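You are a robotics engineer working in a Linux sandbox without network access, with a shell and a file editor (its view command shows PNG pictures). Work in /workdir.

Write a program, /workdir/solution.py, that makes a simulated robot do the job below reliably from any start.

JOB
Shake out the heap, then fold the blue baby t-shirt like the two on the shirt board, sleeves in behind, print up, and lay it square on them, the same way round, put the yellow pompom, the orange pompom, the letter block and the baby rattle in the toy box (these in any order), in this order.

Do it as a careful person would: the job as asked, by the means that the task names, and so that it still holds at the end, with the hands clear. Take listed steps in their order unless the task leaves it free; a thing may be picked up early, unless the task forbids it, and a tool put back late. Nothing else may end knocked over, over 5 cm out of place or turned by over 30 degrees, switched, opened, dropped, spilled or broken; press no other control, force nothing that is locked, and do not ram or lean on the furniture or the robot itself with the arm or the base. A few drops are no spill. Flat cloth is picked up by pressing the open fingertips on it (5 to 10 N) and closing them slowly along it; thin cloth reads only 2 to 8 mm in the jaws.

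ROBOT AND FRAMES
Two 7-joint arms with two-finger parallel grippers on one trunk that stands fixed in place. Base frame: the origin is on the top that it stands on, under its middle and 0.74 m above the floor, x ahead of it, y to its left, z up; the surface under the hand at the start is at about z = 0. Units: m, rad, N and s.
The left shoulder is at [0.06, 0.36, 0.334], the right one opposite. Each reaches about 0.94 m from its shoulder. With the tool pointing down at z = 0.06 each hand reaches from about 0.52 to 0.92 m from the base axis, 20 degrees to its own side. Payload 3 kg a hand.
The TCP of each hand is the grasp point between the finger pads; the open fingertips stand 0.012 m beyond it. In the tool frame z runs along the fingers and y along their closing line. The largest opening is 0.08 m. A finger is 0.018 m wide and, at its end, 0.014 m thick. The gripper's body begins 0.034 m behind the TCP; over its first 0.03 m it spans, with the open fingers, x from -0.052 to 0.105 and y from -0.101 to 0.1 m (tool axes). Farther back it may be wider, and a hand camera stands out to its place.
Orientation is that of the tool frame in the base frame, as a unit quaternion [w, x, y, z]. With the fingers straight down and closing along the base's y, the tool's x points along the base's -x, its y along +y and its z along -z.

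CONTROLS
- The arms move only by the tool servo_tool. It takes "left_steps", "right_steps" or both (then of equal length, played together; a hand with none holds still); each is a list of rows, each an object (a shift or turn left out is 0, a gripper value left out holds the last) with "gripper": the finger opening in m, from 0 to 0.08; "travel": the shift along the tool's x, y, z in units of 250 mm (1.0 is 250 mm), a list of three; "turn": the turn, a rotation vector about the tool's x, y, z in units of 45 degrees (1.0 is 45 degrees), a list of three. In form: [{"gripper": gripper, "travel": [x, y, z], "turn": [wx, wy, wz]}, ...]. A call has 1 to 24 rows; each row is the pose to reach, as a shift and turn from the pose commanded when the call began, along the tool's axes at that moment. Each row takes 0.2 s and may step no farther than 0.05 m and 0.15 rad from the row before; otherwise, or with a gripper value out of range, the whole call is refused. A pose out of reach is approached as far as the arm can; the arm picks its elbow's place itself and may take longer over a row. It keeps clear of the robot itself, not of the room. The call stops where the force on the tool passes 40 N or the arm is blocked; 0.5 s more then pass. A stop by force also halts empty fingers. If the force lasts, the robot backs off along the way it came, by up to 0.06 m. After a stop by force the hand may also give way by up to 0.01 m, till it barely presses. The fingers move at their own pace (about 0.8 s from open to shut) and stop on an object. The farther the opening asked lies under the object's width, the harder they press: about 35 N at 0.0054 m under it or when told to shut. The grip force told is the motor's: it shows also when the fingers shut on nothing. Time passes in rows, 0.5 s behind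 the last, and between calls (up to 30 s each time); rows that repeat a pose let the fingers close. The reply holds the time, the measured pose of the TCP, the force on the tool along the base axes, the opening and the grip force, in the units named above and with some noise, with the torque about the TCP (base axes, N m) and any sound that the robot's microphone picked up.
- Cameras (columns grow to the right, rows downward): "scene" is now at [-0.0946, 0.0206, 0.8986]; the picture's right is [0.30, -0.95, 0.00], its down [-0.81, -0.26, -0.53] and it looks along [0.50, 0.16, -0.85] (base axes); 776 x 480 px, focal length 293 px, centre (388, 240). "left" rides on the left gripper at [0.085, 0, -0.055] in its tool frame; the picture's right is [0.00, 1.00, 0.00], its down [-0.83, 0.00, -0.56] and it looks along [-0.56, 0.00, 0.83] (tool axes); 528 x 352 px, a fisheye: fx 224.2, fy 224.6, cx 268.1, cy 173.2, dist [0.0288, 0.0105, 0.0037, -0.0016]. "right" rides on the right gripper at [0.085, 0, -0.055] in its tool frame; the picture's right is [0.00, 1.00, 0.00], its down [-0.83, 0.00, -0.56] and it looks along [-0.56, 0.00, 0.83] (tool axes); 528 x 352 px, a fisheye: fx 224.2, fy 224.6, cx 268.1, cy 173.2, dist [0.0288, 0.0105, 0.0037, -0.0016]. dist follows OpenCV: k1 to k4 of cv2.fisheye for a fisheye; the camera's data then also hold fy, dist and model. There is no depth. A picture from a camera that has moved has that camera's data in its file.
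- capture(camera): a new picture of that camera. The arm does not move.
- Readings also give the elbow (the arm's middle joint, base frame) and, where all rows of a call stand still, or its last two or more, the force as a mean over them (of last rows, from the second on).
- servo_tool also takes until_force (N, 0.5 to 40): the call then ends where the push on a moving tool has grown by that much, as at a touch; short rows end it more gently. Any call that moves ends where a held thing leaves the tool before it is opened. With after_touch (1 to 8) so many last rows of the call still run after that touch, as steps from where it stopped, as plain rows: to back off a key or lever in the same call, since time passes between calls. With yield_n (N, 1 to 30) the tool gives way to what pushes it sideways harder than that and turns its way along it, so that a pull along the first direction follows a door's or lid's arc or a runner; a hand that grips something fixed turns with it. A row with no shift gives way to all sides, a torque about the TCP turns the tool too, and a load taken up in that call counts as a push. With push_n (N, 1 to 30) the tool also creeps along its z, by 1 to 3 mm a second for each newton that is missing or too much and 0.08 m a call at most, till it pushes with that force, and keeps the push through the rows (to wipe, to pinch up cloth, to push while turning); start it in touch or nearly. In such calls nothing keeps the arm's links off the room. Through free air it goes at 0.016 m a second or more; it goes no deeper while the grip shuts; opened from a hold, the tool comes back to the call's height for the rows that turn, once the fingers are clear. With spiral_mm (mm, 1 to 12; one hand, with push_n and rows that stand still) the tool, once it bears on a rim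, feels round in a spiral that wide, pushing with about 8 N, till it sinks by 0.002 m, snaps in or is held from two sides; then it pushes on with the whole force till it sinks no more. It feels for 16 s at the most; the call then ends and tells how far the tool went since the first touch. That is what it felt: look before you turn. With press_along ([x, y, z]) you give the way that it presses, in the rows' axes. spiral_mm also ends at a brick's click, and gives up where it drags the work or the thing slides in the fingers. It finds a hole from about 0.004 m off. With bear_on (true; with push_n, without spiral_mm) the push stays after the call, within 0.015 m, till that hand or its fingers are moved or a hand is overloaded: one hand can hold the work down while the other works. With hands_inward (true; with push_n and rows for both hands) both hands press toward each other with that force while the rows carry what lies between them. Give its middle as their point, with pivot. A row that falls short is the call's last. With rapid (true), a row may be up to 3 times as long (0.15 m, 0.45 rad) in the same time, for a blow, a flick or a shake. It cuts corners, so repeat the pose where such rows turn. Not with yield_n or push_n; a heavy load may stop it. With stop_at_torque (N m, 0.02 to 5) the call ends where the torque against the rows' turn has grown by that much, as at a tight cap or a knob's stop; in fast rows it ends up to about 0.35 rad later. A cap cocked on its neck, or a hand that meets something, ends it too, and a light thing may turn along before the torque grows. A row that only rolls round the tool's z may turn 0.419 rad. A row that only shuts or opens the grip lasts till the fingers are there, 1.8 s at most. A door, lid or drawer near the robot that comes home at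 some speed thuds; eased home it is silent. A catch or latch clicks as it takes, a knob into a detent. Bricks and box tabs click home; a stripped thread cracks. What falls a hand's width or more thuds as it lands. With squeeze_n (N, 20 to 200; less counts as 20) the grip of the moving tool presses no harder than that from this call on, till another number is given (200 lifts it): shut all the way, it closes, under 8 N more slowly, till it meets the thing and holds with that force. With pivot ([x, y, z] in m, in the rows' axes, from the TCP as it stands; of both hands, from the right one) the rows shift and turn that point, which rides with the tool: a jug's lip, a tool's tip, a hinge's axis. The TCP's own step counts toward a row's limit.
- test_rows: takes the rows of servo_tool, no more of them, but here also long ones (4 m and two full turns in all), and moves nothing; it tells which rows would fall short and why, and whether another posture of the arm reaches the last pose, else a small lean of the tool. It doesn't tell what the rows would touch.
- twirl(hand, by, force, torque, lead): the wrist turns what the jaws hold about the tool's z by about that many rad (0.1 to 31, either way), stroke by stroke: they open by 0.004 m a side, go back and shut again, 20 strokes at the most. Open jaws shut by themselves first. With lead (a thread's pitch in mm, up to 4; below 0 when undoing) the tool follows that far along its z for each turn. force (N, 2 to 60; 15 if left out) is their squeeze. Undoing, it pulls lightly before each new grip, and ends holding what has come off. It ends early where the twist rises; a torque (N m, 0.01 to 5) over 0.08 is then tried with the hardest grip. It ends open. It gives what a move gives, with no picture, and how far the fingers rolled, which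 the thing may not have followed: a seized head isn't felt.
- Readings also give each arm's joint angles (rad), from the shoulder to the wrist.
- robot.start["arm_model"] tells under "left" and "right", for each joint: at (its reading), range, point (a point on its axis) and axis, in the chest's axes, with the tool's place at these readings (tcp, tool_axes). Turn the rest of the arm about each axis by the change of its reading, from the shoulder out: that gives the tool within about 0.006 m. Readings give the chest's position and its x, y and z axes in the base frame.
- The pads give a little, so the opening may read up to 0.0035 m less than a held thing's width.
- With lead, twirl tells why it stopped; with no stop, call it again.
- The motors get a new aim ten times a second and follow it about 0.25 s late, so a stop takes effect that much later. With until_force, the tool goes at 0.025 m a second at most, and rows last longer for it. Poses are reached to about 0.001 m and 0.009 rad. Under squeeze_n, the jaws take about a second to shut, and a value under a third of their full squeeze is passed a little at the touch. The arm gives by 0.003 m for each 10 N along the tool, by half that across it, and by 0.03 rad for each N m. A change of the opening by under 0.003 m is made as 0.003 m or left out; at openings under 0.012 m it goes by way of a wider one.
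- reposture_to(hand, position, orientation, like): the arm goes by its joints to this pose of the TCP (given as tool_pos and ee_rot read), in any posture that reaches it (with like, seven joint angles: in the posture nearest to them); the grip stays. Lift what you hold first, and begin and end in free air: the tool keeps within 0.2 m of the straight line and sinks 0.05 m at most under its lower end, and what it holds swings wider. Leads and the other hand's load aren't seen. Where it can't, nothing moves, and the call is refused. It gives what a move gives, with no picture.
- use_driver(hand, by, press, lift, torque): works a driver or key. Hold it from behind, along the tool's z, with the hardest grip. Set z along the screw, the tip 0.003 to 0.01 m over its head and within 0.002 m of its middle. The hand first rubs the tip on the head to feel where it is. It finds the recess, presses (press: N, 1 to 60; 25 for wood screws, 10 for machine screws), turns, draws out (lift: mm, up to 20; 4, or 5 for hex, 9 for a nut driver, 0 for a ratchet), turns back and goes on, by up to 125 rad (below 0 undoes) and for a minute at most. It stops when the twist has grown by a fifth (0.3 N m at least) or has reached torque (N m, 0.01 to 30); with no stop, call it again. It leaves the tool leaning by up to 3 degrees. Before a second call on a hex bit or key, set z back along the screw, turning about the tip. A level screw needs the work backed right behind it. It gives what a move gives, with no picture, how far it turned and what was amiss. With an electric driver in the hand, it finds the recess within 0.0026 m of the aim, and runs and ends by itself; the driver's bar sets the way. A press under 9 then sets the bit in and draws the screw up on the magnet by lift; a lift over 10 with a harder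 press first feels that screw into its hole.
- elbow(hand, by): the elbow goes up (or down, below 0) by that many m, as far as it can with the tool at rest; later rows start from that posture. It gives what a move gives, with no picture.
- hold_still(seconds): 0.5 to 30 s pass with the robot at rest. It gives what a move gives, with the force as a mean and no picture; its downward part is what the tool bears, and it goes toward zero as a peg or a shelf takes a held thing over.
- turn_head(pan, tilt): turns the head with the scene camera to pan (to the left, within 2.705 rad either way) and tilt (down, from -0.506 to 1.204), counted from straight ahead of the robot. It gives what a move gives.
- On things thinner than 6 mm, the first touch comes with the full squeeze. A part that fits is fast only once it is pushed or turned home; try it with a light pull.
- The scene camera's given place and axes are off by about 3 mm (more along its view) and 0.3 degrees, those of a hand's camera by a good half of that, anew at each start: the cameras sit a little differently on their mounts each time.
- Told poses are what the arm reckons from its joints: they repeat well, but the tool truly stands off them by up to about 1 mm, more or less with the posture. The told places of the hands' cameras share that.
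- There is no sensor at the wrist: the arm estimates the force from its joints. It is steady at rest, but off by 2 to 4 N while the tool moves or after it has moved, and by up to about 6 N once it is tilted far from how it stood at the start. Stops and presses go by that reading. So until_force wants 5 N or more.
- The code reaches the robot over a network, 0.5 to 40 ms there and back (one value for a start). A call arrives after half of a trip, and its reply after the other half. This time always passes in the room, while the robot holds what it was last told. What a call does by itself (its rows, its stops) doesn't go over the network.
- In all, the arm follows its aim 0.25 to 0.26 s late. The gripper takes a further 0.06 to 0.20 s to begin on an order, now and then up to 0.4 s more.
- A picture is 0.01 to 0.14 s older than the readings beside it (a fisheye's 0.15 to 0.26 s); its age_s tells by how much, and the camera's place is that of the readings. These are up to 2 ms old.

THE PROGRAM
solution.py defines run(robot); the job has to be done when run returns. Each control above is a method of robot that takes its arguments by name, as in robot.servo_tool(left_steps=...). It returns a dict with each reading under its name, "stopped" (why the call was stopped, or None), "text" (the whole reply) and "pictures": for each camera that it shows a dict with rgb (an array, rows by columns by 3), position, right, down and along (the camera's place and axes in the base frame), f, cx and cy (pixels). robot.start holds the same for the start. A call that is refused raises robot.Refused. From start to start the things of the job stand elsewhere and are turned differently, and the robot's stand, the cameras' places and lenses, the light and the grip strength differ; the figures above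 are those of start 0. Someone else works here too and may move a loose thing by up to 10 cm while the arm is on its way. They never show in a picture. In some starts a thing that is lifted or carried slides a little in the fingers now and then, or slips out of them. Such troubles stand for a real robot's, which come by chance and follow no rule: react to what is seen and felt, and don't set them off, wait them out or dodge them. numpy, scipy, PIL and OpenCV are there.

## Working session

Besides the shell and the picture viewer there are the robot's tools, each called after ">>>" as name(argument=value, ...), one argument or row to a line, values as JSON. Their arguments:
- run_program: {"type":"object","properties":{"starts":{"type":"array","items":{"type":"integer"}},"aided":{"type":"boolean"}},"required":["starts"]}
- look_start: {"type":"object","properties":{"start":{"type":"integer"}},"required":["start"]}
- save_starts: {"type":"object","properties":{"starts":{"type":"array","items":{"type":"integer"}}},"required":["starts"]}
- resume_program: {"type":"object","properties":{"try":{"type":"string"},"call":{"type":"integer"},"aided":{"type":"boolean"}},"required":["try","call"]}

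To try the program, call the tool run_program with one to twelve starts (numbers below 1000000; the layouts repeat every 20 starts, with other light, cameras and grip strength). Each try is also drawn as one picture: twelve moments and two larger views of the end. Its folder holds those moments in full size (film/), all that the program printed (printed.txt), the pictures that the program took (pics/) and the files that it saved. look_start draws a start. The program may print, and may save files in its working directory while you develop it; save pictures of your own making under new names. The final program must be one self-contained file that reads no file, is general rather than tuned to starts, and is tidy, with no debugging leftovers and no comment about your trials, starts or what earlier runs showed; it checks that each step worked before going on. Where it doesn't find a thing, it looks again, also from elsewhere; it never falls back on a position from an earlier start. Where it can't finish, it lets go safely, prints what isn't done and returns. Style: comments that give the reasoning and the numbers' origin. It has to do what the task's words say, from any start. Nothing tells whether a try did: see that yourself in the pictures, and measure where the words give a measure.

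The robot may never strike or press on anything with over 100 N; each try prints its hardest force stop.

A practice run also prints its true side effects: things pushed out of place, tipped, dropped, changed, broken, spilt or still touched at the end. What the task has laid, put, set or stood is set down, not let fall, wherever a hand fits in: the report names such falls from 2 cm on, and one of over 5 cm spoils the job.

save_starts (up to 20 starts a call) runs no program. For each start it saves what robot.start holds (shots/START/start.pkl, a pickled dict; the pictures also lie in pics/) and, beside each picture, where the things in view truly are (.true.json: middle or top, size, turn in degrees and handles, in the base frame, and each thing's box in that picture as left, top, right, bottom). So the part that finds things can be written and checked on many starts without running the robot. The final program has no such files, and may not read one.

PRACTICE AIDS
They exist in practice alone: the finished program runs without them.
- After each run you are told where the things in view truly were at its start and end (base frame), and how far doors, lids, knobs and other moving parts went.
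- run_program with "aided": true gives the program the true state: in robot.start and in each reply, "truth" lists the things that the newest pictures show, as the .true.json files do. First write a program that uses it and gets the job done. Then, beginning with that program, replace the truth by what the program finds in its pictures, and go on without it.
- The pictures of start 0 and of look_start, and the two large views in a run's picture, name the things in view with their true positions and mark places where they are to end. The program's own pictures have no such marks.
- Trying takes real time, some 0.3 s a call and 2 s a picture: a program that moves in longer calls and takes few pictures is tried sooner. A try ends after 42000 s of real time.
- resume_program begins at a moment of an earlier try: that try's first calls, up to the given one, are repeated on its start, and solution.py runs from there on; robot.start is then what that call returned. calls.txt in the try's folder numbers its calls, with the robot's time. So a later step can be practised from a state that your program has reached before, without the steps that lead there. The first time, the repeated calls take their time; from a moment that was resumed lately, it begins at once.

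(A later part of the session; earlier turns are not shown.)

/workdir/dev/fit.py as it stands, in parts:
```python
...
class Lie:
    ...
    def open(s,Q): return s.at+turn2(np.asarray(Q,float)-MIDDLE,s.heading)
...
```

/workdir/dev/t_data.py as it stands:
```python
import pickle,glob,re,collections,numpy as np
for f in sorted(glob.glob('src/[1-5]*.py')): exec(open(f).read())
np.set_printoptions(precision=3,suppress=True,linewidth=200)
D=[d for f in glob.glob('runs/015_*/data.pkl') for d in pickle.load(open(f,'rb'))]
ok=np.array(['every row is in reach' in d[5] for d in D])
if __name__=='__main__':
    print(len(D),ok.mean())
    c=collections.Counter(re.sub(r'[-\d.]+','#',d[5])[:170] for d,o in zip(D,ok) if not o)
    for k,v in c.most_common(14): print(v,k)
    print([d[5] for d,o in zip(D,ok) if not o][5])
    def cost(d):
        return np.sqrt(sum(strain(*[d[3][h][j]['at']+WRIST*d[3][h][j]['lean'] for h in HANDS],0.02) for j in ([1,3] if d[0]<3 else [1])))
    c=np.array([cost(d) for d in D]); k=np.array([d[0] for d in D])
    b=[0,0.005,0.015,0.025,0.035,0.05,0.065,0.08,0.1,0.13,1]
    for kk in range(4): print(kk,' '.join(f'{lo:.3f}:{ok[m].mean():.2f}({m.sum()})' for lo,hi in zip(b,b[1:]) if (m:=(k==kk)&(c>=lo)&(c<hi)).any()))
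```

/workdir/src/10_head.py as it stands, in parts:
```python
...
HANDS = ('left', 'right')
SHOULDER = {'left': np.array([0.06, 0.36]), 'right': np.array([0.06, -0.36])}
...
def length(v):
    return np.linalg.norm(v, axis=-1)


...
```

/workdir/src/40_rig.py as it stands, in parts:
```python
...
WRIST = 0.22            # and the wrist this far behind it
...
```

```bash
cd /workdir; cat src/70_toys.py; cat dev/log.py dev/e7.py mock.py t_plan.py dev/t_land.py
```

```text
# ---------------------------------------------------------------- the toys

# Where each toy goes in the box (its axes) and the bearing along which the jaws close there. The
# fingers then have room beside every toy in turn; the pompoms, which roll, come last.
SLOTS = {RATTLE: ((0, -0.042), np.pi / 2), BLOCK: ((-0.008, 0.058), 0),
         YELLOW: ((0.04, 0.018), np.pi / 2), ORANGE: ((-0.04, 0.018), np.pi / 2)}
BOX_INSIDE = BOX_SIZE - 0.006
CARRY_HEIGHT = 0.105    # a held toy hangs up to 0.03 under the TCP and has to clear the rim
RELEASE = 0.013         # the jaws open this much wider than a toy's unsqueezed width to let it go
LEANS = (0, -0.15, 0.15, -0.3, 0.3, -0.45, 0.45)    # about the closing line, so both fingertips stay level


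def ease(pose):
    """How easy a pose is for the right arm, on the scale of a gap in m.

    Its wrist, 0.25 up the tool, is best 0.22 or more from the left shoulder and within 0.76 of its own.
    """
    wrist = pose.at + 0.25 * pose.lean
    excess = max(0.22 - length(wrist - SHOULDER['left']), 0) + max(length(wrist - SHOULDER['right']) - 0.76, 0)
    return -0.1 * excess - 0.008 * length(pose.lean) - 0.001 * abs(wrist_turn('right', pose))


def footprint(toy, flare):
    """Points round a held toy and the fingers, with y along the closing line; fingers thicken upward."""
    fingers = edge_points(rectangle(0.018, toy.width + RELEASE + 2 * flare), 0.009)[0]
    if toy in (YELLOW, ORANGE):
        return np.vstack([fingers, toy.sides[0] / 2 * unit(np.arange(12) * np.pi / 6)])
    return np.vstack([fingers, edge_points(rectangle(*toy.sides), 0.009)[0]])


def gap_to_toys(points, toys):
    gaps = [length(points - place.at) - toy.sides[0] / 2 if toy in (YELLOW, ORANGE) else gap_to(place, toy.sides, points)
            for toy, place in toys.items()]
    return np.min([np.ones(points.shape[:-1]), *gaps], 0).min(-1)


class Toys:
    """The right hand carries the toys, since they lie too near the left arm's foot. The left one watches."""

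    def __init__(self, rig, desk):
        self.rig, self.desk, self.box = rig, desk, desk.box
        self.places, self.set_down = {}, {}

    def in_box(self, place):
        return gap_to(self.box, BOX_INSIDE, place.at) < 0

    def ground(self, place):
        if self.in_box(place):
            return BOX_FLOOR
        return TOY_BOARD_TOP if gap_to(self.desk.toy_board, (0.35, 0.2), place.at) < 0 else 0.0

    def overview(self, shift):
        """Find the box and the toys from the right hand; the other cameras fill in what it misses."""
        self.rig.move({'right': Pose(self.box.at + (-0.09, -0.15) + shift, 0.34, np.pi / 2),
                       'left': Pose(self.box.at + (-0.03, 0.33), 0.4, -np.pi / 2, lean=(0, 0.25))}, rest=1)
        box, self.places = None, {}
        for camera in ('right', 'left', 'scene'):
            pictures = [self.rig.picture(camera)]
            box = box or find_box(pictures)
            self.places = {**find_toys(pictures, box or self.box), **self.places}
            if box and len(self.places) == len(SLOTS):
                break
        if box is None:
            raise Setback('the toy box was not found')
        self.box = box
        # A toy that was felt to land in the box and shows nowhere else lies hidden behind a wall.
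        for toy, own in self.set_down.items():
            self.places.setdefault(toy, Place(box.world(own.at), box.heading + own.heading))

    def room(self, others):
        toys = [(place, toy.sides, self.ground(place) + 2 * toy.half_height) for toy, place in others.items()]
        return functools.partial(room_among, [*self.desk.fixed, (self.box, BOX_SIZE, BOX_RIM), *toys])

    def best(self, options, height):
        """Of (merit, pose) pairs, the best pose that the arm can come down to from that height."""
        options = [(merit + ease(pose), pose) for merit, pose in options if abs(wrist_turn('right', pose)) < WRIST_RANGE]
        for _, pose in sorted(options, key=lambda option: -option[0])[:20]:
            if self.rig.reaches({'right': [pose.raised(height), pose]}):
                return pose
        raise Setback('a toy or its place in the box is out of reach')

    def grasp_pose(self, toy):
        """A pose with room for the hand and for the fingers, which open to 0.011 a side of the toy."""
        place, opening, count = self.places[toy], toy.width + 0.022, {RATTLE: 2, BLOCK: 4}.get(toy, 16)
        others = {other: at for other, at in self.places.items() if other is not toy}
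        # The TCP stays high enough for the gripper's body to pass over the box's rim.
        z = self.ground(place) + max(toy.half_height, 0.021) + (0.006 if toy is BLOCK else 0)
        options = []
        for facing, lean in itertools.product(place.heading + 2 * np.pi * np.arange(count) / count, LEANS):
            pose = Pose(place.at, z, facing, opening, lean * unit(facing))
            fingers = Place(pose.at, facing).world(edge_points(rectangle(0.018, opening + 0.04))[0])
            walls = np.abs(gap_to(self.box, BOX_SIZE, fingers)).min()
            if hand_room(self.room(others), pose) > 0.004:
                options.append((min(gap_to_toys(fingers, others), walls, 0.012), pose))
        return self.best(options, 0.14)

    def pick(self, toy):
        """Grasp a toy where the hand's own camera has just seen it; gives the pose of the grasp."""
        for _ in range(3):
            pose = self.grasp_pose(toy)
            self.rig.move({'right': pose.raised(0.14)}, rest=1)
            seen = find_toys([self.rig.picture('right')], self.box).get(toy)
            if seen is None:
                raise Setback(f'the {toy.name} is no longer where it was seen')
            self.places[toy] = seen
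            askew = wrap(seen.heading - pose.facing, np.pi if toy is RATTLE else np.pi / 2) * (toy in (RATTLE, BLOCK))
            if length(seen.at - pose.at) < 0.015 and abs(askew) < 0.3:
                break
        pose = pose.but(at=seen.at, facing=pose.facing + askew, lean=turned(pose.lean, askew))
        self.rig.move({'right': pose.raised(0.075)})
        self.rig.feel_down({'right': pose})
        if self.rig.pose('right').z > pose.z + 0.005:
            raise Setback(f'the hand stopped short of the {toy.name}')
        self.rig.grip({'right': 0})
        # A pompom squeezes to half its width; a block that reads too wide is held by its corners.
        if not self.holds(toy) or self.rig.opening('right') > toy.width + 0.007:
            raise Setback(f'the jaws did not get the {toy.name}')
        return pose.but(grip=0)

    def holds(self, toy):
        return self.rig.opening('right') > 0.25 * toy.width

    def slot(self, toy, grasp):
        """Where to set the toy down: near its slot, but clear of the walls and of what is in the box."""
        own, closing = SLOTS[toy]
        others = {other: at for other, at in self.places.items() if other is not toy}
        spots = self.box.world(np.stack(np.meshgrid(*[np.arange(-0.064, 0.065, 0.004)] * 2), -1).reshape(-1, 2))
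        z, options = grasp.z - self.ground(self.places[toy]) + BOX_FLOOR, []
        # A pompom may be set down at any lean; the others keep near the lean that they were taken at.
        taken = float(grasp.lean @ unit(grasp.facing))
        for quarter in range(4):
            facing = self.box.heading + closing + (quarter + 1) * np.pi / 2
            low, high = (spots[:, None] + turned(footprint(toy, flare), facing) for flare in (0.018, 0.026))
            gap = np.minimum(gap_to_toys(low, others), -gap_to(self.box, BOX_INSIDE, high).max(1))
            merit = np.minimum(gap, 0.007) - 0.05 * length(spots - self.box.world(own)) - 0.003 * (quarter % 2)
            for lean in LEANS if toy in (YELLOW, ORANGE) else taken + np.array([0, -0.12, 0.12]):
                pose = Pose((0, 0), z, facing, 0, lean * unit(facing))
                merits = np.where(hand_room(self.room(others), pose, spots) > 0.002, merit, -1)
                if merits.max() > -0.02:
                    options.append((merits.max(), pose.but(at=spots[merits.argmax()])))
        return self.best(options, CARRY_HEIGHT)

    def lower(self, pose):
        """Lower a held toy till it touches; gives how far over the pose that was."""
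        self.rig.feel_down({'right': pose.raised(pose.z - 0.004)})
        return self.rig.pose('right').z - pose.z

    def let_go(self, opening):
        self.rig.grip({'right': opening})
        self.rig.move({'right': self.rig.pose('right').raised(0.14)})

    def watch(self):
        """The cardboard round the box as the left hand sees it."""
        view = TopView([self.rig.picture('left')], BOX_RIM)
        return (view.cardboard() & view.seen & (gap_to(self.box, BOX_SIZE, GRID) < 0.1)).astype(np.uint8)

    def carry(self, toy):
        self.set_down.pop(toy, None)
        before = cv2.dilate(self.watch(), square(5))
        grasp = self.pick(toy)
        try:
            self.rig.move({'right': grasp.raised(CARRY_HEIGHT)})
            pose = self.slot(toy, grasp)
            self.rig.move({'right': pose.raised(CARRY_HEIGHT)})
            # The hand hides much of the box now, but a box shifted by 0.02 shows more new cardboard than a toy has.
            if (self.watch() > before).sum() * CELL ** 2 > 0.003:
                raise Setback('the toy box has been moved')
            # A toy that has slid in the fingers touches early, but by less than another toy's height.
            if self.lower(pose) > 0.02 or not self.holds(toy):
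                raise Setback(f'the {toy.name} did not get down into the box')
        except Setback:
            if self.holds(toy):
                self.rig.move({'right': [self.rig.pose('right').raised(CARRY_HEIGHT), grasp.raised(CARRY_HEIGHT)]})
                self.lower(grasp)
            raise
        self.set_down[toy] = Place(self.box.own(pose.at), pose.facing - self.box.heading)
        self.let_go(toy.width + RELEASE)

    def put_away(self):
        tries, missing = dict.fromkeys(SLOTS, 0), list(SLOTS)
        shifts = itertools.cycle([(0.06, -0.05), (-0.06, -0.03), (0, 0.04)])
        shift = (0, 0)
        self.rig.park()
        for _ in range(4 * len(SLOTS)):
            try:
                self.overview(shift)
                missing = [toy for toy in SLOTS if toy not in self.places or not self.in_box(self.places[toy])]
                if not missing:
                    return
                shown = [toy for toy in missing if toy in self.places]
                if not shown:
                    raise Setback('a toy was not found')
                toy = min(shown, key=lambda toy: tries[toy] // 2)
                tries[toy] += 1
                self.carry(toy)
                shift = (0, 0)
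            except Setback as setback:
                report(setback)
                self.let_go(0.065)
                self.rig.park()
                shift = next(shifts)
        raise GiveUp('not in the toy box: ' + ', '.join(toy.name for toy in missing))


# ---- development only
import time, json, os
_LOG = open('log.txt', 'a'); _T0 = time.time()
try: LANE = int(os.getcwd().split('start')[-1])
except ValueError: LANE = 0
np.set_printoptions(precision=3, suppress=True, linewidth=200)
def note(*a): print(*a, file=_LOG, flush=True)
_call = Rig.call
_N = [0]
def _logged(self, tool, **kw):
    r = _call(self, tool, **kw); _N[0] += 1; l = self.state
    if tool == 'capture':
        note(f"   #{_N[0]} pic {kw['camera']}")
        for t in r.get('truth', []) or []:
            if 'blue' in t['name']: note('      truth', json.dumps({k: t[k] for k in t if k not in ('name', 'box')}).replace(' ', ''))
    elif tool == 'test_rows':
        if 'every row' not in r['text']: note(f'   #{_N[0]} test:', r['text'][:230].replace('\n', ' '))
    else:
        hs = [h for h in HANDS if h + '_steps' in kw] or HANDS
        note(f"   #{_N[0]} [{time.time()-_T0:.0f}s t={l['t']:.1f}]", tool if tool != 'servo_tool' else len(kw[hs[0] + '_steps']), *[k for k in kw if 'steps' not in k],
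             ' '.join(f"{h[0]}:{np.round(l[h+'_tool_pos'],3).tolist()} Fz{l[h+'_force'][2]:.0f} w{l[h+'_gripper_width']*1000:.1f} e{l[h+'_elbow'][2]:.2f}".replace(', ', ',') for h in hs), (l['stopped'] or '')[:110], 'SHORT' if 'out of reach' in r.get('text','') else '')
    return r
Rig.call = _logged
def report(s): note('SETBACK', str(s)[:300])
import traceback
def run(robot):
    global RISE
    g=Rig(robot); d=survey(g); note('box',d.box.at,d.box.heading,'pile',d.pile.at,d.pile.heading,'lane',d.lane)
    S=Shirt(g,d)
    if LANE%20 in (3,9,12): RISE=0.055; note('HIGH RISE')
    try:
        place=S.open_out()
        note('STAGE sides')
        place,blob=S.fold_sides(place)
        note('STAGE across')
        place=S.fold_across(place,blob)
        g.park()
        note('STAGE pile')
        pile=S.find_pile_again()
        place,sides,blob=S.measure_bundle(place,0)
        S.lay_on_pile(place,sides,blob,0,pile,True)
        place,sides,blob=S.measure_bundle(pile,PILE_TOP)
        note('on pile',pile.own(place.at),np.degrees(wrap(place.heading-pile.heading)).round(1))
        g.aim_for({'right':Pose(pile.at+(-0.05,0.2),0.1,-np.pi/2+0.3,0.07)},rest=1); g.picture('right')
        g.park(); g.picture('scene')
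    except Exception as e:
        note('FAILED',traceback.format_exc()[-600:])
        try: S.put_down()
        except Exception as e: note('put_down',e)
# dry run of the program against a kinematic stand-in, to catch coding errors
import os,glob,sys,pickle,json,traceback; os.chdir('/tmp')
for f in sorted(glob.glob('/workdir/src/[1-8]*.py')): exec(open(f).read())
sys.path.insert(0,'/workdir'); import common as C
np.set_printoptions(precision=3,suppress=True,linewidth=200)
note=print; LANE=0
src=open('/workdir/t_plan.py').read(); exec(src[src.index('PT='):src.index('if __name__')])
class Mock:
    class Refused(Exception): pass
    def __init__(s,st=0):
        s.start=pickle.load(open(f'/workdir/shots/{st}/start.pkl','rb')); s.st={k:v for k,v in s.start.items() if k!='pictures'}
        s.poly=None; s.z=0.004; s.rows=0; s.calls=0
        s.P={h:(np.array(s.st[h+'_tool_pos']),STRAIGHT_DOWN.copy()) for h in HANDS}
    def rep(s,**k):
        for h in HANDS:
            s.st[h+'_tool_pos']=s.P[h][0].tolist(); x,y,z,w=Rotation.from_matrix(s.P[h][1]).as_quat(); s.st[h+'_ee_rot']=[w,x,y,z]
        s.calls+=1
        return {**s.st,'stopped':None,'text':'every row is in reach',**k}
    def turn_head(s,**k): return s.rep()
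    def reposture_to(s,hand,position,orientation,like):
        w,x,y,z=orientation; s.P[hand]=(np.array(position),Rotation.from_quat([x,y,z,w]).as_matrix()); return s.rep()
    def hold_still(s,**k): return s.rep()
    def test_rows(s,**k): return {'text':'every row is in reach'}
    def servo_tool(s,left_steps=None,right_steps=None,rapid=False,**k):
        for h,rows in zip(HANDS,(left_steps,right_steps)):
            if not rows: continue
            assert len(rows)<=24
            p,R=s.P[h]; lp,lR=p,R
            for r in rows:
                q=p+R@np.array(r.get('travel',[0,0,0]))*0.25; Q=R@Rotation.from_rotvec(np.array(r.get('turn',[0,0,0]))*np.pi/4).as_matrix()
                m=3 if rapid else 1
                if length(q-lp)>0.05*m or Rotation.from_matrix(lR.T@Q).magnitude()>0.15*m: raise s.Refused(f'row too long {length(q-lp)}')
                lp,lR=q,Q
                if 'gripper' in r: assert 0<=r['gripper']<=0.08; s.st[h+'_gripper_width']=max(r['gripper'],0.004)
            lp=lp.copy(); lp[2]=max(lp[2],0.012); s.P[h]=(lp,lR)
        s.rows+=len(left_steps or right_steps)+2.5
        return s.rep()
    def capture(s,camera):
        p=dict(s.start['pictures'][camera])
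        if camera!='scene':
            t,R=s.P[camera]; p.update(position=t+R@[0.085,0,-0.055],right=R@[0,1,0],down=R@[-0.83,0,-0.56],along=R@[-0.56,0,0.83])
        im=np.full(p['rgb'].shape,150,np.uint8)
        for poly,col in s.poly:
            q=edge_points(poly,0.004)[0]; u,v=project(p,np.c_[q,np.full(len(q),s.z)])
            cv2.fillPoly(im,[np.round(np.c_[u-0.5,v-0.5]*16).astype(np.int32)],col,shift=4)
        p['rgb']=im; return s.rep(pictures={camera:p})
BLUE=(60,100,130)
def attempt(name,f):
    r0=M.rows
    try: r=f(); print('OK',name,round((M.rows-r0)*0.2,1),'s'); return r
    except (Setback,GiveUp) as e: print('setback',name,e)
    except Exception: print('ERROR',name); traceback.print_exc()
if __name__=='__main__':
    M=Mock(0); g=Rig(M); d=desk(0); S=Shirt(g,d)
    P=Place((0.55,-0.3),np.radians(130)); M.poly=[(P.world(SHIRT.polygon),BLUE)]
    blob=attempt('look',S.look); place=SHIRT.find(blob)[0]
    attempt('loosen',lambda:S.loosen(blob)); attempt('stretch',lambda:S.stretch_out(blob,0))
    for h in HOLDS: print(attempt('lay',lambda:S.lay_out(place,blob,h)))
    P=Place((0.44,-0.35),np.radians(85)); M.poly=[(P.world(SHIRT.polygon),BLUE)]
    attempt('open',S.open_out)
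    attempt('sides',lambda:S.fold_sides(P)); attempt('putdown',S.put_down)
    M.poly=[(P.world(rectangle(0.34,0.16)+(0.17,0)),BLUE)]
    place,blob=P,S.look_closely(P); B=attempt('across',lambda:S.fold_across(place,blob))
    M.poly=[(B.world(BUNDLE.polygon),BLUE)]
    place,sides,blob=attempt('measure',lambda:S.measure_bundle(B,0))
    attempt('pile',lambda:S.lay_on_pile(place,sides,blob,0,d.pile,True))
import os,glob,sys,time,json; os.chdir('/tmp')
for f in sorted(glob.glob('/workdir/src/[1-7]*.py')): exec(open(f).read())
sys.path.insert(0,'/workdir'); import common as C
note=print
PT={0:(0.449,-0.544,3),2:(0.387,-0.342,5),3:(0.483,-0.539,11),5:(0.427,-0.523,-4),7:(0.488,-0.461,37),8:(0.452,-0.326,31),9:(0.444,-0.567,31),10:(0.378,-0.373,-26),11:(0.419,-0.535,29),12:(0.428,-0.46,13),14:(0.396,-0.519,-15),17:(0.444,-0.431,-13),18:(0.349,-0.473,-37),1:(0.467,-0.449,-9),4:(0.475,-0.41,1),6:(0.43,-0.55,12),13:(0.44,-0.40,-24),15:(0.43,-0.45,-22),16:(0.335,-0.425,-25),19:(0.435,-0.5,35)}
def desk(s):
    T=json.load(open(f'/workdir/shots/{s}/pics/000_scene.true.json'))['things']
    tb=[t for t in T if t['name']=='toy box' and 'centre' in t][0]
    return Desk(Place(tb['centre'][:2],np.radians(tb['yaw']+90)),Place(PT[s][:2],np.radians(PT[s][2])),[t for t in T if t['name']=='sewing tub'][0]['centre'][1]-0.139)
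if __name__=='__main__':
  fmt=lambda c,p:f'{np.sqrt(c)*1000:2.0f} {p.world((0.17,0))[0]:.2f},{p.world((0.17,0))[1]:5.2f} {np.degrees(p.heading):3.0f}'
  for s in map(int,sys.argv[1:]):
    d=desk(s); P=Planner(d); out=f'{s:2d} lane {d.lane:.2f}'; t=time.time()
    far=min(d.wall-0.11,0.65); poses={'left':Pose((far-0.41,d.lane+0.12),0.36,-np.pi/2),'right':Pose((far-0.03,d.lane+0.12),0.36,0)}
    hold=Hold((0.235,0.19),(0.235,-0.19)); c,p,_,_=P.landings(hold,hold.grips,poses,(0,1))[0]; out+=' stretch '+fmt(c,p)
    for flip in (0,1):
        o=[(c+l[0],l[1],crossing(l[2])) for c,poses,grips in P.takings(p,HEM) for l in P.landings(HEM,grips,poses,[flip])[:1]]
        c,q,x=min(o,key=lambda o:o[0]); out+=f' | {fmt(c,q)} x{np.degrees(x):4.0f} fold {np.sqrt(P.folding(q))*1000:2.0f} re {np.sqrt(min(t[0] for t in P.takings(q,HEM)))*1000:2.0f}'
    print(out,round(time.time()-t,1),flush=True)
import sys; exec(open('/workdir/t_plan.py').read().split("if __name__")[0])
f=lambda c,p:f'{np.sqrt(c)*1000:3.0f} {p.world((0.17,0))[0]:.2f},{p.world((0.17,0))[1]:5.2f} {np.degrees(p.heading):3.0f}'
for s in map(int,sys.argv[1:]):
    d=desk(s); P=Planner(d); out=f'{s:2d}'; t=time.time()
    poses={'left':Pose((0.3,d.lane+0.22),0.36,0.9+np.pi+0.9),'right':Pose((0.6,d.lane-0.02),0.36,0.9-0.9)}
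    poses['left'].facing=-0.7; poses['right'].facing=-0.7
    c,p,ends,way=P.landings(DIAGONAL,DIAGONAL.grips,poses,(0,1))[0]; out+=f' st {np.sqrt(c)*1000:3.0f} {ends.mean(0).round(2)} {np.degrees(bearing(way)):4.0f}'
    c,poses,grips=min(P.takings(p,SHOULDERS),key=lambda t:t[0]); out+=f' take {np.sqrt(c)*1000:3.0f}'
    c,p,ends,way=P.landings(SHOULDERS,grips,poses[0],(0,1))[0]; out+=' | sh '+f(c,p)
    c,poses,grips=min(P.takings(p,HEM),key=lambda t:t[0])
    for flip in (0,1):
        c,q,_,_=P.landings(HEM,grips,poses[0],[flip])[0]; out+=' | '+f(c,q)+' f'+str([int(1000*np.sqrt(P.fold(q.world(g),q.world(k))[0])) for g,k in FOLDS])
    print(out,round(time.time()-t),flush=True)
```

View /workdir/start0/pics/000_scene.png

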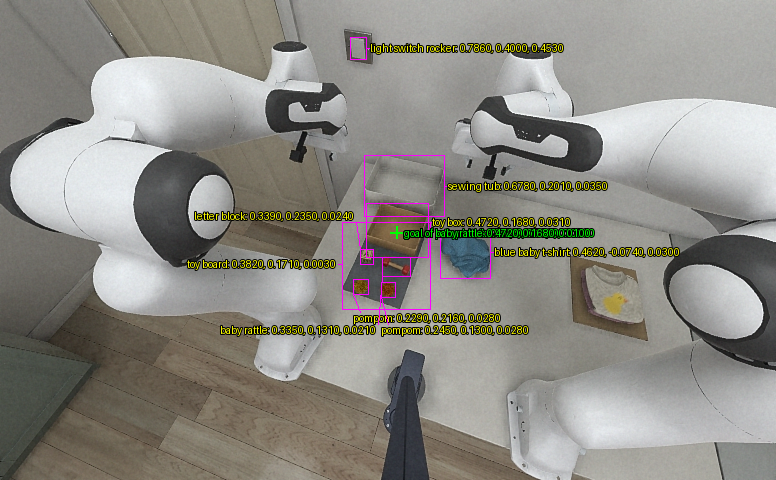

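```bash
cd /workdir; cat dev/t_d2.py; cat lg.py | head -40; ls runs | tail -14; grep -n -A60 'STAGE across' runs/014_start0/log.txt | grep -v truth | cut -c1-170 | head -60
```

```text
exec(open('dev/t_data.py').read().split("if __name__")[0])
def cost(d): return np.sqrt(sum(strain(*[d[3][h][j]['at']+WRIST*d[3][h][j]['lean'] for h in HANDS],0.02) for j in ([1,3] if d[0]<3 else [1])))
rows=[]
for d,o in zip(D,ok):
    if o or cost(d)>0.035: continue
    m=re.findall(r'(left|right) hand would fall short: row ([\d, ]+) \(row \d+: ([^;]+); short by ([\d.]+) m and ([\d.]+)',d[5])
    for hd,rs,why,a,b in m[:1]:
        r=int(rs.split(',')[0]); q=d[4][hd][r-1]; n=len(d[4][hd]); oth=d[4]['left' if hd=='right' else 'right'][r-1]
        rows.append((why,hd,d[0],round(np.degrees(d[2])),r,n,len(rs.split(',')),q['at'].round(2).tolist(),round(q['z'],2),round(wrist_turn(hd,Pose(**q)),1),q['lean'].round(2).tolist(),oth['at'].round(2).tolist(),oth['lean'].round(2).tolist(),a,b))
c=collections.Counter(r[:3] for r in rows); print(c)
import random; random.seed(0)
for key in c:
    for r in random.sample([r for r in rows if r[:3]==key],min(c[key],3 if c[key]<15 else 7)): print(r[0][-12:],*r[1:])
# cross fold: by wrist distance
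for lo in np.arange(0.05,0.3,0.02):
    m=[o for d,o in zip(D,ok) if d[0]==2 and cost(d)<0.05 and lo<=length((d[3]['left'][1]['at']+WRIST*d[3]['left'][1]['lean'])-(d[3]['right'][1]['at']+WRIST*d[3]['right'][1]['lean']))<lo+0.02]
    if m: print(round(lo,2),len(m),np.mean(m).round(2))
import sys,re
for r in sys.argv[1:]:
    print('==',r); n=''
    for l in open(f'runs/{r}/log.txt'):
        m=re.match(r'\s+#(\d+)',l)
        if m: n=m[1]
        if not l.startswith('   ') or 'SHORT' in l: print(f'#{n}',l.rstrip()[:260])
012_start3
012_start8
012_start9
013_start0
014_start0
014_start12
014_start13
014_start3
014_start8
014_start9
015_start0
015_start3
015_start8
015_start9
155:STAGE across
156-hem -0.007833966791465627 -0.06475441442308985 0.06193750138869842
157-cross False (0.3, 0.3) [np.float64(0.062), np.float64(0.066)]
158-   #126 [2600s t=184.8] 14 l:[0.294,-0.226,0.14] Fz-1 w40.3 e0.58 r:[0.453,-0.311,0.14] Fz-1 w39.9 e0.65  
159-   #127 pic left
161-   #128 pic right
163-   #129 [2605s t=186.1] 3 l:[0.317,-0.241,0.045] Fz1 w40.3 e0.51 r:[0.433,-0.286,0.045] Fz0 w39.9 e0.60  
164-   #130 [2627s t=188.1] 5 until_force l:[0.325,-0.244,0.018] Fz2 w40.3 e0.49 r:[0.425,-0.282,0.018] Fz2 w39.9 e0.58 stopped in row 5 (left hand): the force on the too
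165-   #131 [2662s t=190.0] 7 push_n l:[0.336,-0.229,0.018] Fz7 w2.3 e0.50 r:[0.435,-0.264,0.018] Fz6 w4.6 e0.58  
166-   #132 [2678s t=190.7] 1 l:[0.336,-0.229,0.018] Fz6 w2.3 e0.50 r:[0.435,-0.264,0.018] Fz7 w4.6 e0.58  
167-   #133 pic left
169-   #134 pic right
171-   #135 [2758s t=194.3] 15 l:[0.453,0.005,0.036] Fz0 w2.3 e0.56 r:[0.541,-0.055,0.034] Fz0 w4.6 e0.51  
172-   #136 pic left
174-   #137 pic right
176-   #138 [2784s t=195.2] 1 l:[0.452,0.005,0.035] Fz-0 w16.0 e0.56 r:[0.541,-0.055,0.034] Fz-0 w18.6 e0.51  
177-   #139 [2823s t=197.1] 7 l:[0.453,0.005,0.125] Fz-1 w40.3 e0.61 r:[0.555,-0.029,0.123] Fz0 w39.5 e0.54  
178-   #141 [2837s t=201.4] 18 l:[0.381,0.36,0.3] Fz1 w40.3 e0.63 r:[0.422,-0.519,0.302] Fz0 w39.5 e0.65  
179-STAGE pile
180-   #142 [2842s t=203.7] 9 r:[0.491,-0.564,0.33] Fz-0 w39.5 e0.65  
181-   #143 pic right
183-   #144 [2851s t=207.4] 15 r:[0.525,-0.022,0.269] Fz-1 w39.5 e0.58  
184-   #145 pic right
186-bundle [ 0.486 -0.053] 64.4 sides [0.171 0.141] fill 0.97
187-lay_on_pile lean 0 aim [ 0.454 -0.542] 2.1
188-   #147 [2860s t=210.2] 11 r:[0.45,-0.127,0.14] Fz1 w39.5 e0.64  
189-   #148 pic right
191-   #149 [2870s t=211.5] 3 r:[0.448,-0.127,0.045] Fz1 w39.5 e0.59  
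192-   #150 [2910s t=213.5] 4 until_force r:[0.448,-0.126,0.019] Fz4 w39.5 e0.57 stopped in row 4 (right hand): the force on the tool changed by as much as was asked; the
193-   #151 [2956s t=215.4] 7 push_n r:[0.457,-0.109,0.018] Fz7 w5.3 e0.57  
194-   #152 [2973s t=216.1] 1 r:[0.457,-0.109,0.018] Fz7 w5.3 e0.57  
195-   #153 [3106s t=222.2] 24 r:[0.57,-0.449,0.254] Fz0 w4.6 e0.65  
196-   #154 [3137s t=223.7] 5 r:[0.589,-0.536,0.255] Fz-0 w4.6 e0.64  
197-   #155 pic scene
199-   #156 pic right
201-   #157 pic left
203-   #158 [3233s t=227.0] 13 r:[0.392,-0.545,0.073] Fz1 w4.6 e0.64  
204-   #159 pic scene
206-   #160 pic right
208-   #161 [3261s t=228.0] 1 r:[0.392,-0.545,0.073] Fz0 w18.6 e0.64  
209-   #162 [3305s t=229.9] 7 r:[0.362,-0.546,0.163] Fz1 w39.5 e0.66  
210-   #163 [3315s t=234.0] 18 r:[0.5,-0.563,0.315] Fz-2 w39.5 e0.65  
211-   #164 pic right
213-bundle [ 0.465 -0.544] -8.8 sides [0.172 0.16 ] fill 0.91
214-on pile [ 0.011 -0.003] -10.9
215-   #165 [3323s t=236.6] 10 r:[0.405,-0.341,0.101] Fz0 w69.5 e0.65  
```

```bash
cd /workdir; cat dev/t_data.py; cat dev/e10.py; python3 dev/t_d2.py | cut -c1-190 | head -50
```

```text
import pickle,glob,re,collections,numpy as np
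for f in sorted(glob.glob('src/[1-5]*.py')): exec(open(f).read())
np.set_printoptions(precision=3,suppress=True,linewidth=200)
D=[d for f in glob.glob('runs/015_*/data.pkl') for d in pickle.load(open(f,'rb'))]
ok=np.array(['every row is in reach' in d[5] for d in D])
if __name__=='__main__':
    print(len(D),ok.mean())
    c=collections.Counter(re.sub(r'[-\d.]+','#',d[5])[:170] for d,o in zip(D,ok) if not o)
    for k,v in c.most_common(14): print(v,k)
    print([d[5] for d,o in zip(D,ok) if not o][5])
    def cost(d):
        return np.sqrt(sum(strain(*[d[3][h][j]['at']+WRIST*d[3][h][j]['lean'] for h in HANDS],0.02) for j in ([1,3] if d[0]<3 else [1])))
    c=np.array([cost(d) for d in D]); k=np.array([d[0] for d in D])
    b=[0,0.005,0.015,0.025,0.035,0.05,0.065,0.08,0.1,0.13,1]
    for kk in range(4): print(kk,' '.join(f'{lo:.3f}:{ok[m].mean():.2f}({m.sum()})' for lo,hi in zip(b,b[1:]) if (m:=(k==kk)&(c>=lo)&(c<hi)).any()))
import pickle,traceback
def run(robot):
    Rig.call=_call
    g=Rig(robot); g.park(); rng=np.random.default_rng(LANE); data=[]; t0=time.time()
    class Free:
        def room(self,p,z): return np.ones(np.broadcast(p[...,0],z).shape)
    P=Planner(Free())
    while time.time()-t0<780 and len(data)<2600:
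        h=rng.uniform(0,2*np.pi); p=Place(np.array((rng.uniform(0.34,0.54),rng.uniform(-0.24,0.0)))-0.17*unit(h),h)
        k=rng.integers(4)
        if k<3:
            grips,crease=(p.world(a) for a in FOLDS[k]); c,ranks,out=P.fold(grips,crease)
        else:
            c,ranks,_=min(P.takings(p,HEM),key=lambda t:t[0]); out=h+np.pi; crease=None
        if np.sqrt(c)>0.13 or (np.sqrt(c)<0.01 and rng.random()<0.7): continue
        poses=ranks[0]
        if rng.random()<0.6: poses={hd:q.but(lean=rng.choice(PINCH_LEANS)*unit(q.facing)) for hd,q in poses.items()}
        st=each(poses,lambda q:astride(q,out))
        goals={hd:[st[hd].raised(0.14),st[hd]]+([] if crease is None else [poses[hd].but(at=(poses[hd].at+mirrored(poses[hd].at,crease))/2,z=0.07),poses[hd].but(at=mirrored(poses[hd].at,crease),z=0.03)]) for hd in HANDS}
        paths=g.paths(goals,step=0.1,turn=0.3); count=len(paths['left']); keep=np.unique(np.linspace(0,count-1,24).round().astype(int))
        try: text=g.call('test_rows',**{hd+'_steps':g.rows(hd,[q[j] for j in keep]) for hd,q in paths.items()})['text']
        except Setback as e: text='REFUSED '+str(e)
        data.append((int(k),p.world((0.17,0)),h,{hd:[vars(q) for q in goals[hd]] for hd in HANDS},{hd:[vars(paths[hd][j]) for j in keep] for hd in HANDS},text))
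    pickle.dump(data,open('data.pkl','wb')); print(len(data))
Counter({('the arm would meet the other arm', 'left', 2): 52, ("the arm would meet the robot's body", 'right', 2): 17, ("the arm would meet the robot's body", 'right', 3): 15, ("the arm woul
is stretched left 1 81 9 13 1 [0.67, -0.2] 0.02 -0.6 [0.06, 0.33] [0.56, -0.4] [0.0, 0.0] 0.006 0.0
is stretched left 1 30 9 13 1 [0.66, -0.2] 0.02 -1.5 [-0.3, -0.17] [0.44, -0.23] [-0.3, -0.17] 0.021 0.0
robot's body right 3 336 3 8 6 [0.29, -0.31] 0.22 0.2 [0.0, -0.0] [0.33, 0.25] [0.07, 0.15] 0.009 0.017
robot's body right 3 280 7 10 1 [0.21, 0.01] 0.16 -1.4 [-0.29, -0.05] [0.44, 0.16] [0.1, 0.02] 0.066 0.035
robot's body right 3 343 3 8 6 [0.29, -0.3] 0.22 0.2 [-0.02, -0.06] [0.3, 0.24] [-0.03, -0.12] 0.018 0.035
robot's body right 3 299 4 9 6 [0.28, -0.24] 0.21 -0.4 [-0.12, -0.07] [0.41, 0.21] [0.12, 0.06] 0.076 0.035
robot's body right 3 297 9 9 1 [0.3, -0.09] 0.02 -0.8 [-0.21, -0.11] [0.5, 0.01] [0.21, 0.11] 0.039 0.0
robot's body right 3 299 3 9 7 [0.31, -0.29] 0.23 -0.2 [-0.13, -0.07] [0.38, 0.26] [-0.09, -0.05] 0.02 0.017
robot's body right 3 116 7 9 3 [0.37, -0.36] 0.14 0.0 [-0.22, -0.11] [0.56, -0.26] [-0.3, -0.15] 0.024 0.017
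robot's body right 1 241 7 12 1 [0.15, -0.1] 0.08 -0.6 [0.12, 0.21] [0.32, 0.04] [0.12, 0.21] 0.009 0.0
robot's body right 1 206 6 13 1 [0.23, -0.0] 0.16 -1.1 [-0.26, -0.12] [0.46, 0.16] [0.09, 0.04] 0.035 0.017
robot's body right 1 235 7 13 1 [0.2, 0.02] 0.14 -0.7 [-0.14, -0.19] [0.42, 0.21] [0.2, 0.28] 0.054 0.052
he other arm left 2 311 8 13 1 [0.67, -0.14] 0.08 -1.3 [0.0, 0.0] [0.56, -0.24] [-0.26, -0.22] 0.043 0.0
he other arm left 2 30 12 12 1 [0.23, -0.12] 0.03 0.6 [-0.17, 0.3] [0.3, -0.24] [0.0, 0.0] 0.005 0.0
he other arm left 2 7 11 11 1 [0.31, -0.04] 0.03 -0.0 [-0.01, 0.12] [0.33, -0.17] [0.03, -0.24] 0.053 0.0
he other arm left 2 311 8 12 1 [0.67, -0.1] 0.02 -1.4 [0.09, 0.08] [0.57, -0.18] [-0.18, -0.16] 0.012 0.0
he other arm left 2 27 12 12 1 [0.36, -0.12] 0.03 0.3 [-0.11, 0.21] [0.42, -0.23] [0.05, -0.11] 0.037 0.0
he other arm left 2 203 8 12 1 [0.32, -0.01] 0.02 0.2 [-0.05, 0.11] [0.37, -0.13] [0.09, -0.22] 0.022 0.0
he other arm left 2 204 8 12 5 [0.29, -0.1] 0.02 0.4 [-0.1, 0.22] [0.34, -0.22] [0.05, -0.11] 0.023 0.0
robot's body right 2 128 6 12 1 [0.18, -0.02] 0.14 -1.0 [-0.09, -0.07] [0.32, 0.08] [0.19, 0.15] 0.027 0.017
robot's body right 2 123 6 12 3 [0.21, -0.04] 0.14 -0.9 [-0.1, -0.07] [0.36, 0.05] [0.2, 0.13] 0.009 0.0
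robot's body right 2 164 3 12 10 [0.3, -0.3] 0.22 0.2 [-0.02, -0.06] [0.3, 0.22] [0.03, 0.12] 0.01 0.017
robot's body right 2 125 4 12 6 [0.32, -0.22] 0.19 -0.3 [-0.19, -0.13] [0.4, 0.14] [0.0, 0.0] 0.029 0.017
robot's body right 2 152 7 11 5 [0.31, -0.06] 0.02 -0.2 [-0.16, -0.3] [0.37, 0.05] [0.06, 0.11] 0.055 0.0
robot's body right 2 150 3 12 10 [0.3, -0.29] 0.22 0.0 [-0.06, -0.11] [0.33, 0.23] [0.03, 0.05] 0.028 0.035
robot's body right 2 148 7 11 2 [0.25, -0.12] 0.02 -0.3 [0.0, 0.0] [0.32, -0.01] [0.18, 0.29] 0.052 0.0
he other arm right 1 262 8 11 1 [0.26, -0.16] 0.04 0.2 [0.04, 0.24] [0.33, 0.04] [0.04, 0.24] 0.022 0.0
he other arm right 1 270 9 12 4 [0.23, -0.14] 0.04 0.2 [0.0, 0.24] [0.27, 0.07] [0.0, 0.24] 0.038 0.0
he other arm right 1 233 9 11 1 [0.27, -0.23] 0.07 -0.0 [0.15, 0.19] [0.41, -0.07] [0.15, 0.19] 0.025 0.0
robot's body right 0 355 9 15 1 [0.22, -0.04] 0.14 -1.6 [-0.24, 0.02] [0.51, 0.02] [0.34, -0.03] 0.034 0.035
robot's body right 0 353 9 15 1 [0.22, -0.02] 0.14 -1.6 [-0.34, 0.03] [0.51, 0.03] [0.24, -0.02] 0.06 0.07
robot's body right 0 52 7 11 3 [0.19, -0.2] 0.02 -0.4 [0.2, 0.27] [0.25, 0.01] [0.14, 0.19] 0.04 0.0
he other arm left 0 218 10 13 1 [0.67, -0.12] 0.04 -1.4 [-0.19, -0.15] [0.53, -0.28] [-0.19, -0.15] 0.028 0.0
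he other arm left 0 213 11 13 1 [0.66, -0.1] 0.07 -1.5 [-0.2, -0.13] [0.48, -0.22] [-0.28, -0.19] 0.028 0.0
he other arm left 0 302 6 12 1 [0.41, 0.09] 0.14 0.1 [0.13, -0.2] [0.58, -0.04] [0.07, -0.1] 0.01 0.017
he other arm left 3 130 8 8 1 [0.7, -0.1] 0.02 -1.4 [-0.18, -0.16] [0.53, -0.24] [-0.18, -0.16] 0.055 0.0
he other arm left 3 359 5 7 1 [0.19, 0.07] 0.14 -0.0 [0.0, 0.24] [0.19, -0.14] [0.0, 0.34] 0.011 0.017
he other arm left 3 242 8 10 1 [0.55, -0.05] 0.14 0.6 [0.3, -0.16] [0.75, -0.15] [0.3, -0.16] 0.025 0.017
is stretched left 0 218 9 13 1 [0.67, -0.17] 0.02 -1.3 [-0.19, -0.15] [0.55, -0.36] [-0.19, -0.15] 0.011 0.0
is stretched left 0 206 7 13 3 [0.69, -0.11] 0.14 -1.6 [0.3, 0.15] [0.5, -0.29] [0.0, 0.0] 0.016 0.052
he shoulder) left 2 150 11 11 1 [0.59, -0.12] 0.03 -1.0 [0.12, 0.21] [0.53, -0.24] [-0.06, -0.1] 0.04 0.0
he shoulder) left 2 156 11 11 1 [0.64, -0.08] 0.03 -0.9 [0.05, 0.11] [0.58, -0.2] [-0.1, -0.22] 0.026 0.0
he shoulder) right 2 169 7 11 2 [0.31, -0.22] 0.02 0.5 [0.0, 0.0] [0.33, -0.09] [0.07, 0.33] 0.059 0.0
he shoulder) right 2 171 7 11 2 [0.28, -0.17] 0.02 0.3 [0.0, 0.0] [0.3, -0.04] [0.05, 0.34] 0.057 0.0
he shoulder) right 2 172 7 11 2 [0.3, -0.21] 0.02 0.5 [0.0, 0.0] [0.32, -0.08] [0.05, 0.34] 0.059 0.0
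he other arm left 1 125 10 12 3 [0.52, -0.05] 0.07 0.1 [0.07, -0.1] [0.64, -0.22] [0.07, -0.1] 0.025 0.0
he other arm left 1 106 9 11 3 [0.48, -0.05] 0.07 -0.1 [0.06, -0.23] [0.53, -0.25] [0.03, -0.12] 0.052 0.0
he other arm left 1 47 8 13 2 [0.67, -0.16] 0.08 -1.2 [-0.23, -0.25] [0.47, -0.26] [-0.23, -0.25] 0.056 0.0
robot's body left 0 78 8 11 2 [0.26, 0.04] 0.04 -0.3 [0.05, 0.24] [0.25, -0.18] [0.05, 0.24] 0.037 0.0
```

```bash
cd /workdir; cat > dev/t_fit2.py <<'E'
exec(open('dev/t_data.py').read().split("if __name__")[0])
from scipy.optimize import minimize
X=[];Y=[];K=[]
for d,o in zip(D,ok):
    # drop failures that begin on the approach, above the raised pose
    m=re.findall(r'(left|right) hand would fall short: row ([\d, ]+)',d[5])
    if not o:
        if not m: continue
        r=min(int(x[1].split(',')[0]) for x in m)
        if d[4]['right'][r-1]['z']>0.145: continue
    st=[1,3] if d[0]<3 else [1,1]
    F=[]
    for j in st:
        w=[d[3][h][j]['at']+WRIST*d[3][h][j]['lean'] for h in HANDS]; f=[]
        for sh,a,b in ((SHOULDER['left'],w[0],w[1]),(SHOULDER['right'],w[1],w[0])):
            arm,ot=a-sh,b-sh; re_=length(arm); ne=arm*np.clip(arm@ot/re_**2,0,1)
            f.append([re_,-re_,length(ot),length(ot-ne),length(w[0]-w[1]),length(a)])
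        F.append(f)
    X.append(F);Y.append(o);K.append(d[0])
X=np.array(X);Y=np.array(Y);K=np.array(K); print(X.shape,Y.mean())
def cost(p): 
    return (np.exp(p[6:12])*np.maximum(p[:6]-X,0)**2).sum((1,2,3))*np.where(K==3,0.5,1)
def nll(p):
    P=np.clip(0.98*np.exp(-cost(p)/0.04**2),1e-3,1); return -(Y*np.log(P)+~Y*np.log(1-P)).mean()
p0=np.r_[0.3,-0.77,0.27,0.21,0.25,0.25,np.log([1,1,1,0.3,0.3,1])]
q=p0.copy(); q[10:]=-9; print('old',nll(q))
r=minimize(nll,p0,method='Powell'); print(r.fun,r.x[:6],np.exp(r.x[6:]))
for name,p in (('fit',r.x),):
    c=np.sqrt(cost(p)); b=[0,0.005,0.015,0.025,0.035,0.05,0.065,0.08,0.1,0.13,1]
    for kk in range(4): print(kk,' '.join(f'{lo:.3f}:{Y[m].mean():.2f}({m.sum()})' for lo,hi in zip(b,b[1:]) if (m:=(K==kk)&(c>=lo)&(c<hi)).any()))
E
python3 dev/t_fit2.py
```

```text
(2056, 2, 2, 6) 0.5646887159533074
old 0.8491269612084997
0.4191804919577902 [-3.887 -0.789 -3.917 -3.977  0.319 -3.937] [ 1.    16.895  1.     0.3    0.016  1.   ]
0 0.000:0.86(117) 0.005:0.98(54) 0.015:0.84(140) 0.025:0.53(51) 0.035:0.29(45) 0.050:0.15(20) 0.065:0.00(5) 0.080:0.00(3) 0.100:0.00(3) 0.130:0.00(26)
1 0.000:0.96(132) 0.005:0.93(70) 0.015:0.77(124) 0.025:0.51(39) 0.035:0.19(48) 0.050:0.25(16) 0.065:0.00(4) 0.080:0.00(6) 0.100:0.00(8) 0.130:0.00(51)
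2 0.005:0.90(86) 0.015:0.87(54) 0.025:0.44(209) 0.035:0.36(98) 0.050:0.16(94) 0.065:0.14(73) 0.080:0.00(12) 0.100:0.00(13) 0.130:0.00(77)
3 0.000:0.93(84) 0.005:0.95(56) 0.015:0.78(129) 0.025:0.47(34) 0.035:0.12(17) 0.050:0.20(5) 0.065:0.00(3) 0.080:0.00(1) 0.100:0.00(7) 0.130:0.00(42)
```

```bash
cd /workdir; sed -i "s/r=minimize(nll,p0,method='Powell')/p0[1]=-0.785; p0[6:]=np.log([0.1,10,0.1,0.05,0.03,0.1]); r=minimize(nll,p0,method='L-BFGS-B',bounds=[(0.2,0.4),(-0.82,-0.74),(0.15,0.4),(0.1,0.35),(0.15,0.35),(0.15,0.35)]+[(-6,4)]*6)/" dev/t_fit2.py; python3 dev/t_fit2.py
```

```text
(2056, 2, 2, 6) 0.5646887159533074
old 0.8491269612084997
0.3733726315713694 [ 0.331 -0.788  0.249  0.178  0.294  0.15 ] [ 0.097 16.302  0.464  0.002  0.02   0.086]
0 0.000:1.00(83) 0.005:0.92(98) 0.015:0.85(104) 0.025:0.55(71) 0.035:0.25(44) 0.050:0.12(25) 0.065:0.00(7) 0.080:0.00(3) 0.100:0.00(3) 0.130:0.00(26)
1 0.000:0.99(102) 0.005:0.95(114) 0.015:0.79(92) 0.025:0.45(65) 0.035:0.13(39) 0.050:0.24(17) 0.065:0.00(4) 0.080:0.00(6) 0.100:0.00(8) 0.130:0.00(51)
2 0.000:1.00(24) 0.005:0.94(48) 0.015:0.59(141) 0.025:0.52(101) 0.035:0.39(110) 0.050:0.18(103) 0.065:0.11(70) 0.080:0.07(29) 0.100:0.00(13) 0.130:0.00(77)
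3 0.000:0.99(72) 0.005:0.92(106) 0.015:0.76(80) 0.025:0.41(34) 0.035:0.19(26) 0.050:0.33(6) 0.065:0.00(4) 0.080:0.00(1) 0.100:0.00(6) 0.130:0.00(43)
```

```bash
cd /workdir; cat >> dev/t_fit2.py <<'E'
for p in ([0.33,-0.782,0.255,0.2,0.26,0.2,0.12,10,0.5,0.03,0.06,0.3],[0.33,-0.785,0.25,0.2,0.26,0.2,0.1,12,0.5,0.01,0.06,0.1],[0.33,-0.785,0.25,0.2,0.25,0.2,0.1,12,0.5,0.01,0.1,0.1]):
    p=np.array(p); p[6:]=np.log(p[6:]); print(nll(p))
    c=np.sqrt(cost(p))
    for kk in range(4): print(kk,' '.join(f'{lo:.3f}:{Y[m].mean():.2f}({m.sum()})' for lo,hi in zip(b,b[1:8]) if (m:=(K==kk)&(c>=lo)&(c<hi)).any()))
E
python3 dev/t_fit2.py | tail -15
```

```text
0.42846468159238477
0 0.000:1.00(69) 0.005:0.94(79) 0.015:0.89(106) 0.025:0.72(60) 0.035:0.44(52) 0.050:0.23(26) 0.065:0.14(21)
1 0.000:1.00(75) 0.005:0.95(84) 0.015:0.88(110) 0.025:0.71(62) 0.035:0.36(47) 0.050:0.13(23) 0.065:0.00(18)
2 0.000:0.96(26) 0.005:0.90(49) 0.015:0.62(100) 0.025:0.58(86) 0.035:0.45(69) 0.050:0.37(54) 0.065:0.31(64)
3 0.000:0.99(72) 0.005:0.96(82) 0.015:0.82(67) 0.025:0.58(43) 0.035:0.48(31) 0.050:0.16(19) 0.065:0.15(13)
0.4087077410557396
0 0.000:1.00(83) 0.005:0.92(95) 0.015:0.85(105) 0.025:0.60(47) 0.035:0.45(42) 0.050:0.15(27) 0.065:0.11(27)
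1 0.000:1.00(90) 0.005:0.94(108) 0.015:0.83(105) 0.025:0.48(44) 0.035:0.38(34) 0.050:0.11(28) 0.065:0.22(18)
2 0.000:0.97(33) 0.005:0.89(66) 0.015:0.57(87) 0.025:0.51(88) 0.035:0.42(65) 0.050:0.44(71) 0.065:0.24(90)
3 0.000:0.99(78) 0.005:0.92(100) 0.015:0.77(61) 0.025:0.57(35) 0.035:0.36(25) 0.050:0.20(20) 0.065:0.11(9)
0.44181454756037875
0 0.000:0.99(115) 0.005:0.89(63) 0.015:0.85(105) 0.025:0.63(43) 0.035:0.44(45) 0.050:0.14(22) 0.065:0.10(21)
1 0.000:0.99(116) 0.005:0.94(83) 0.015:0.82(105) 0.025:0.51(39) 0.035:0.41(34) 0.050:0.12(25) 0.065:0.00(18)
2 0.000:0.97(33) 0.005:0.90(71) 0.015:0.59(76) 0.025:0.48(91) 0.035:0.45(60) 0.050:0.39(51) 0.065:0.31(61)
3 0.000:0.99(80) 0.005:0.92(103) 0.015:0.78(51) 0.025:0.53(30) 0.035:0.50(30) 0.050:0.24(17) 0.065:0.00(12)
```

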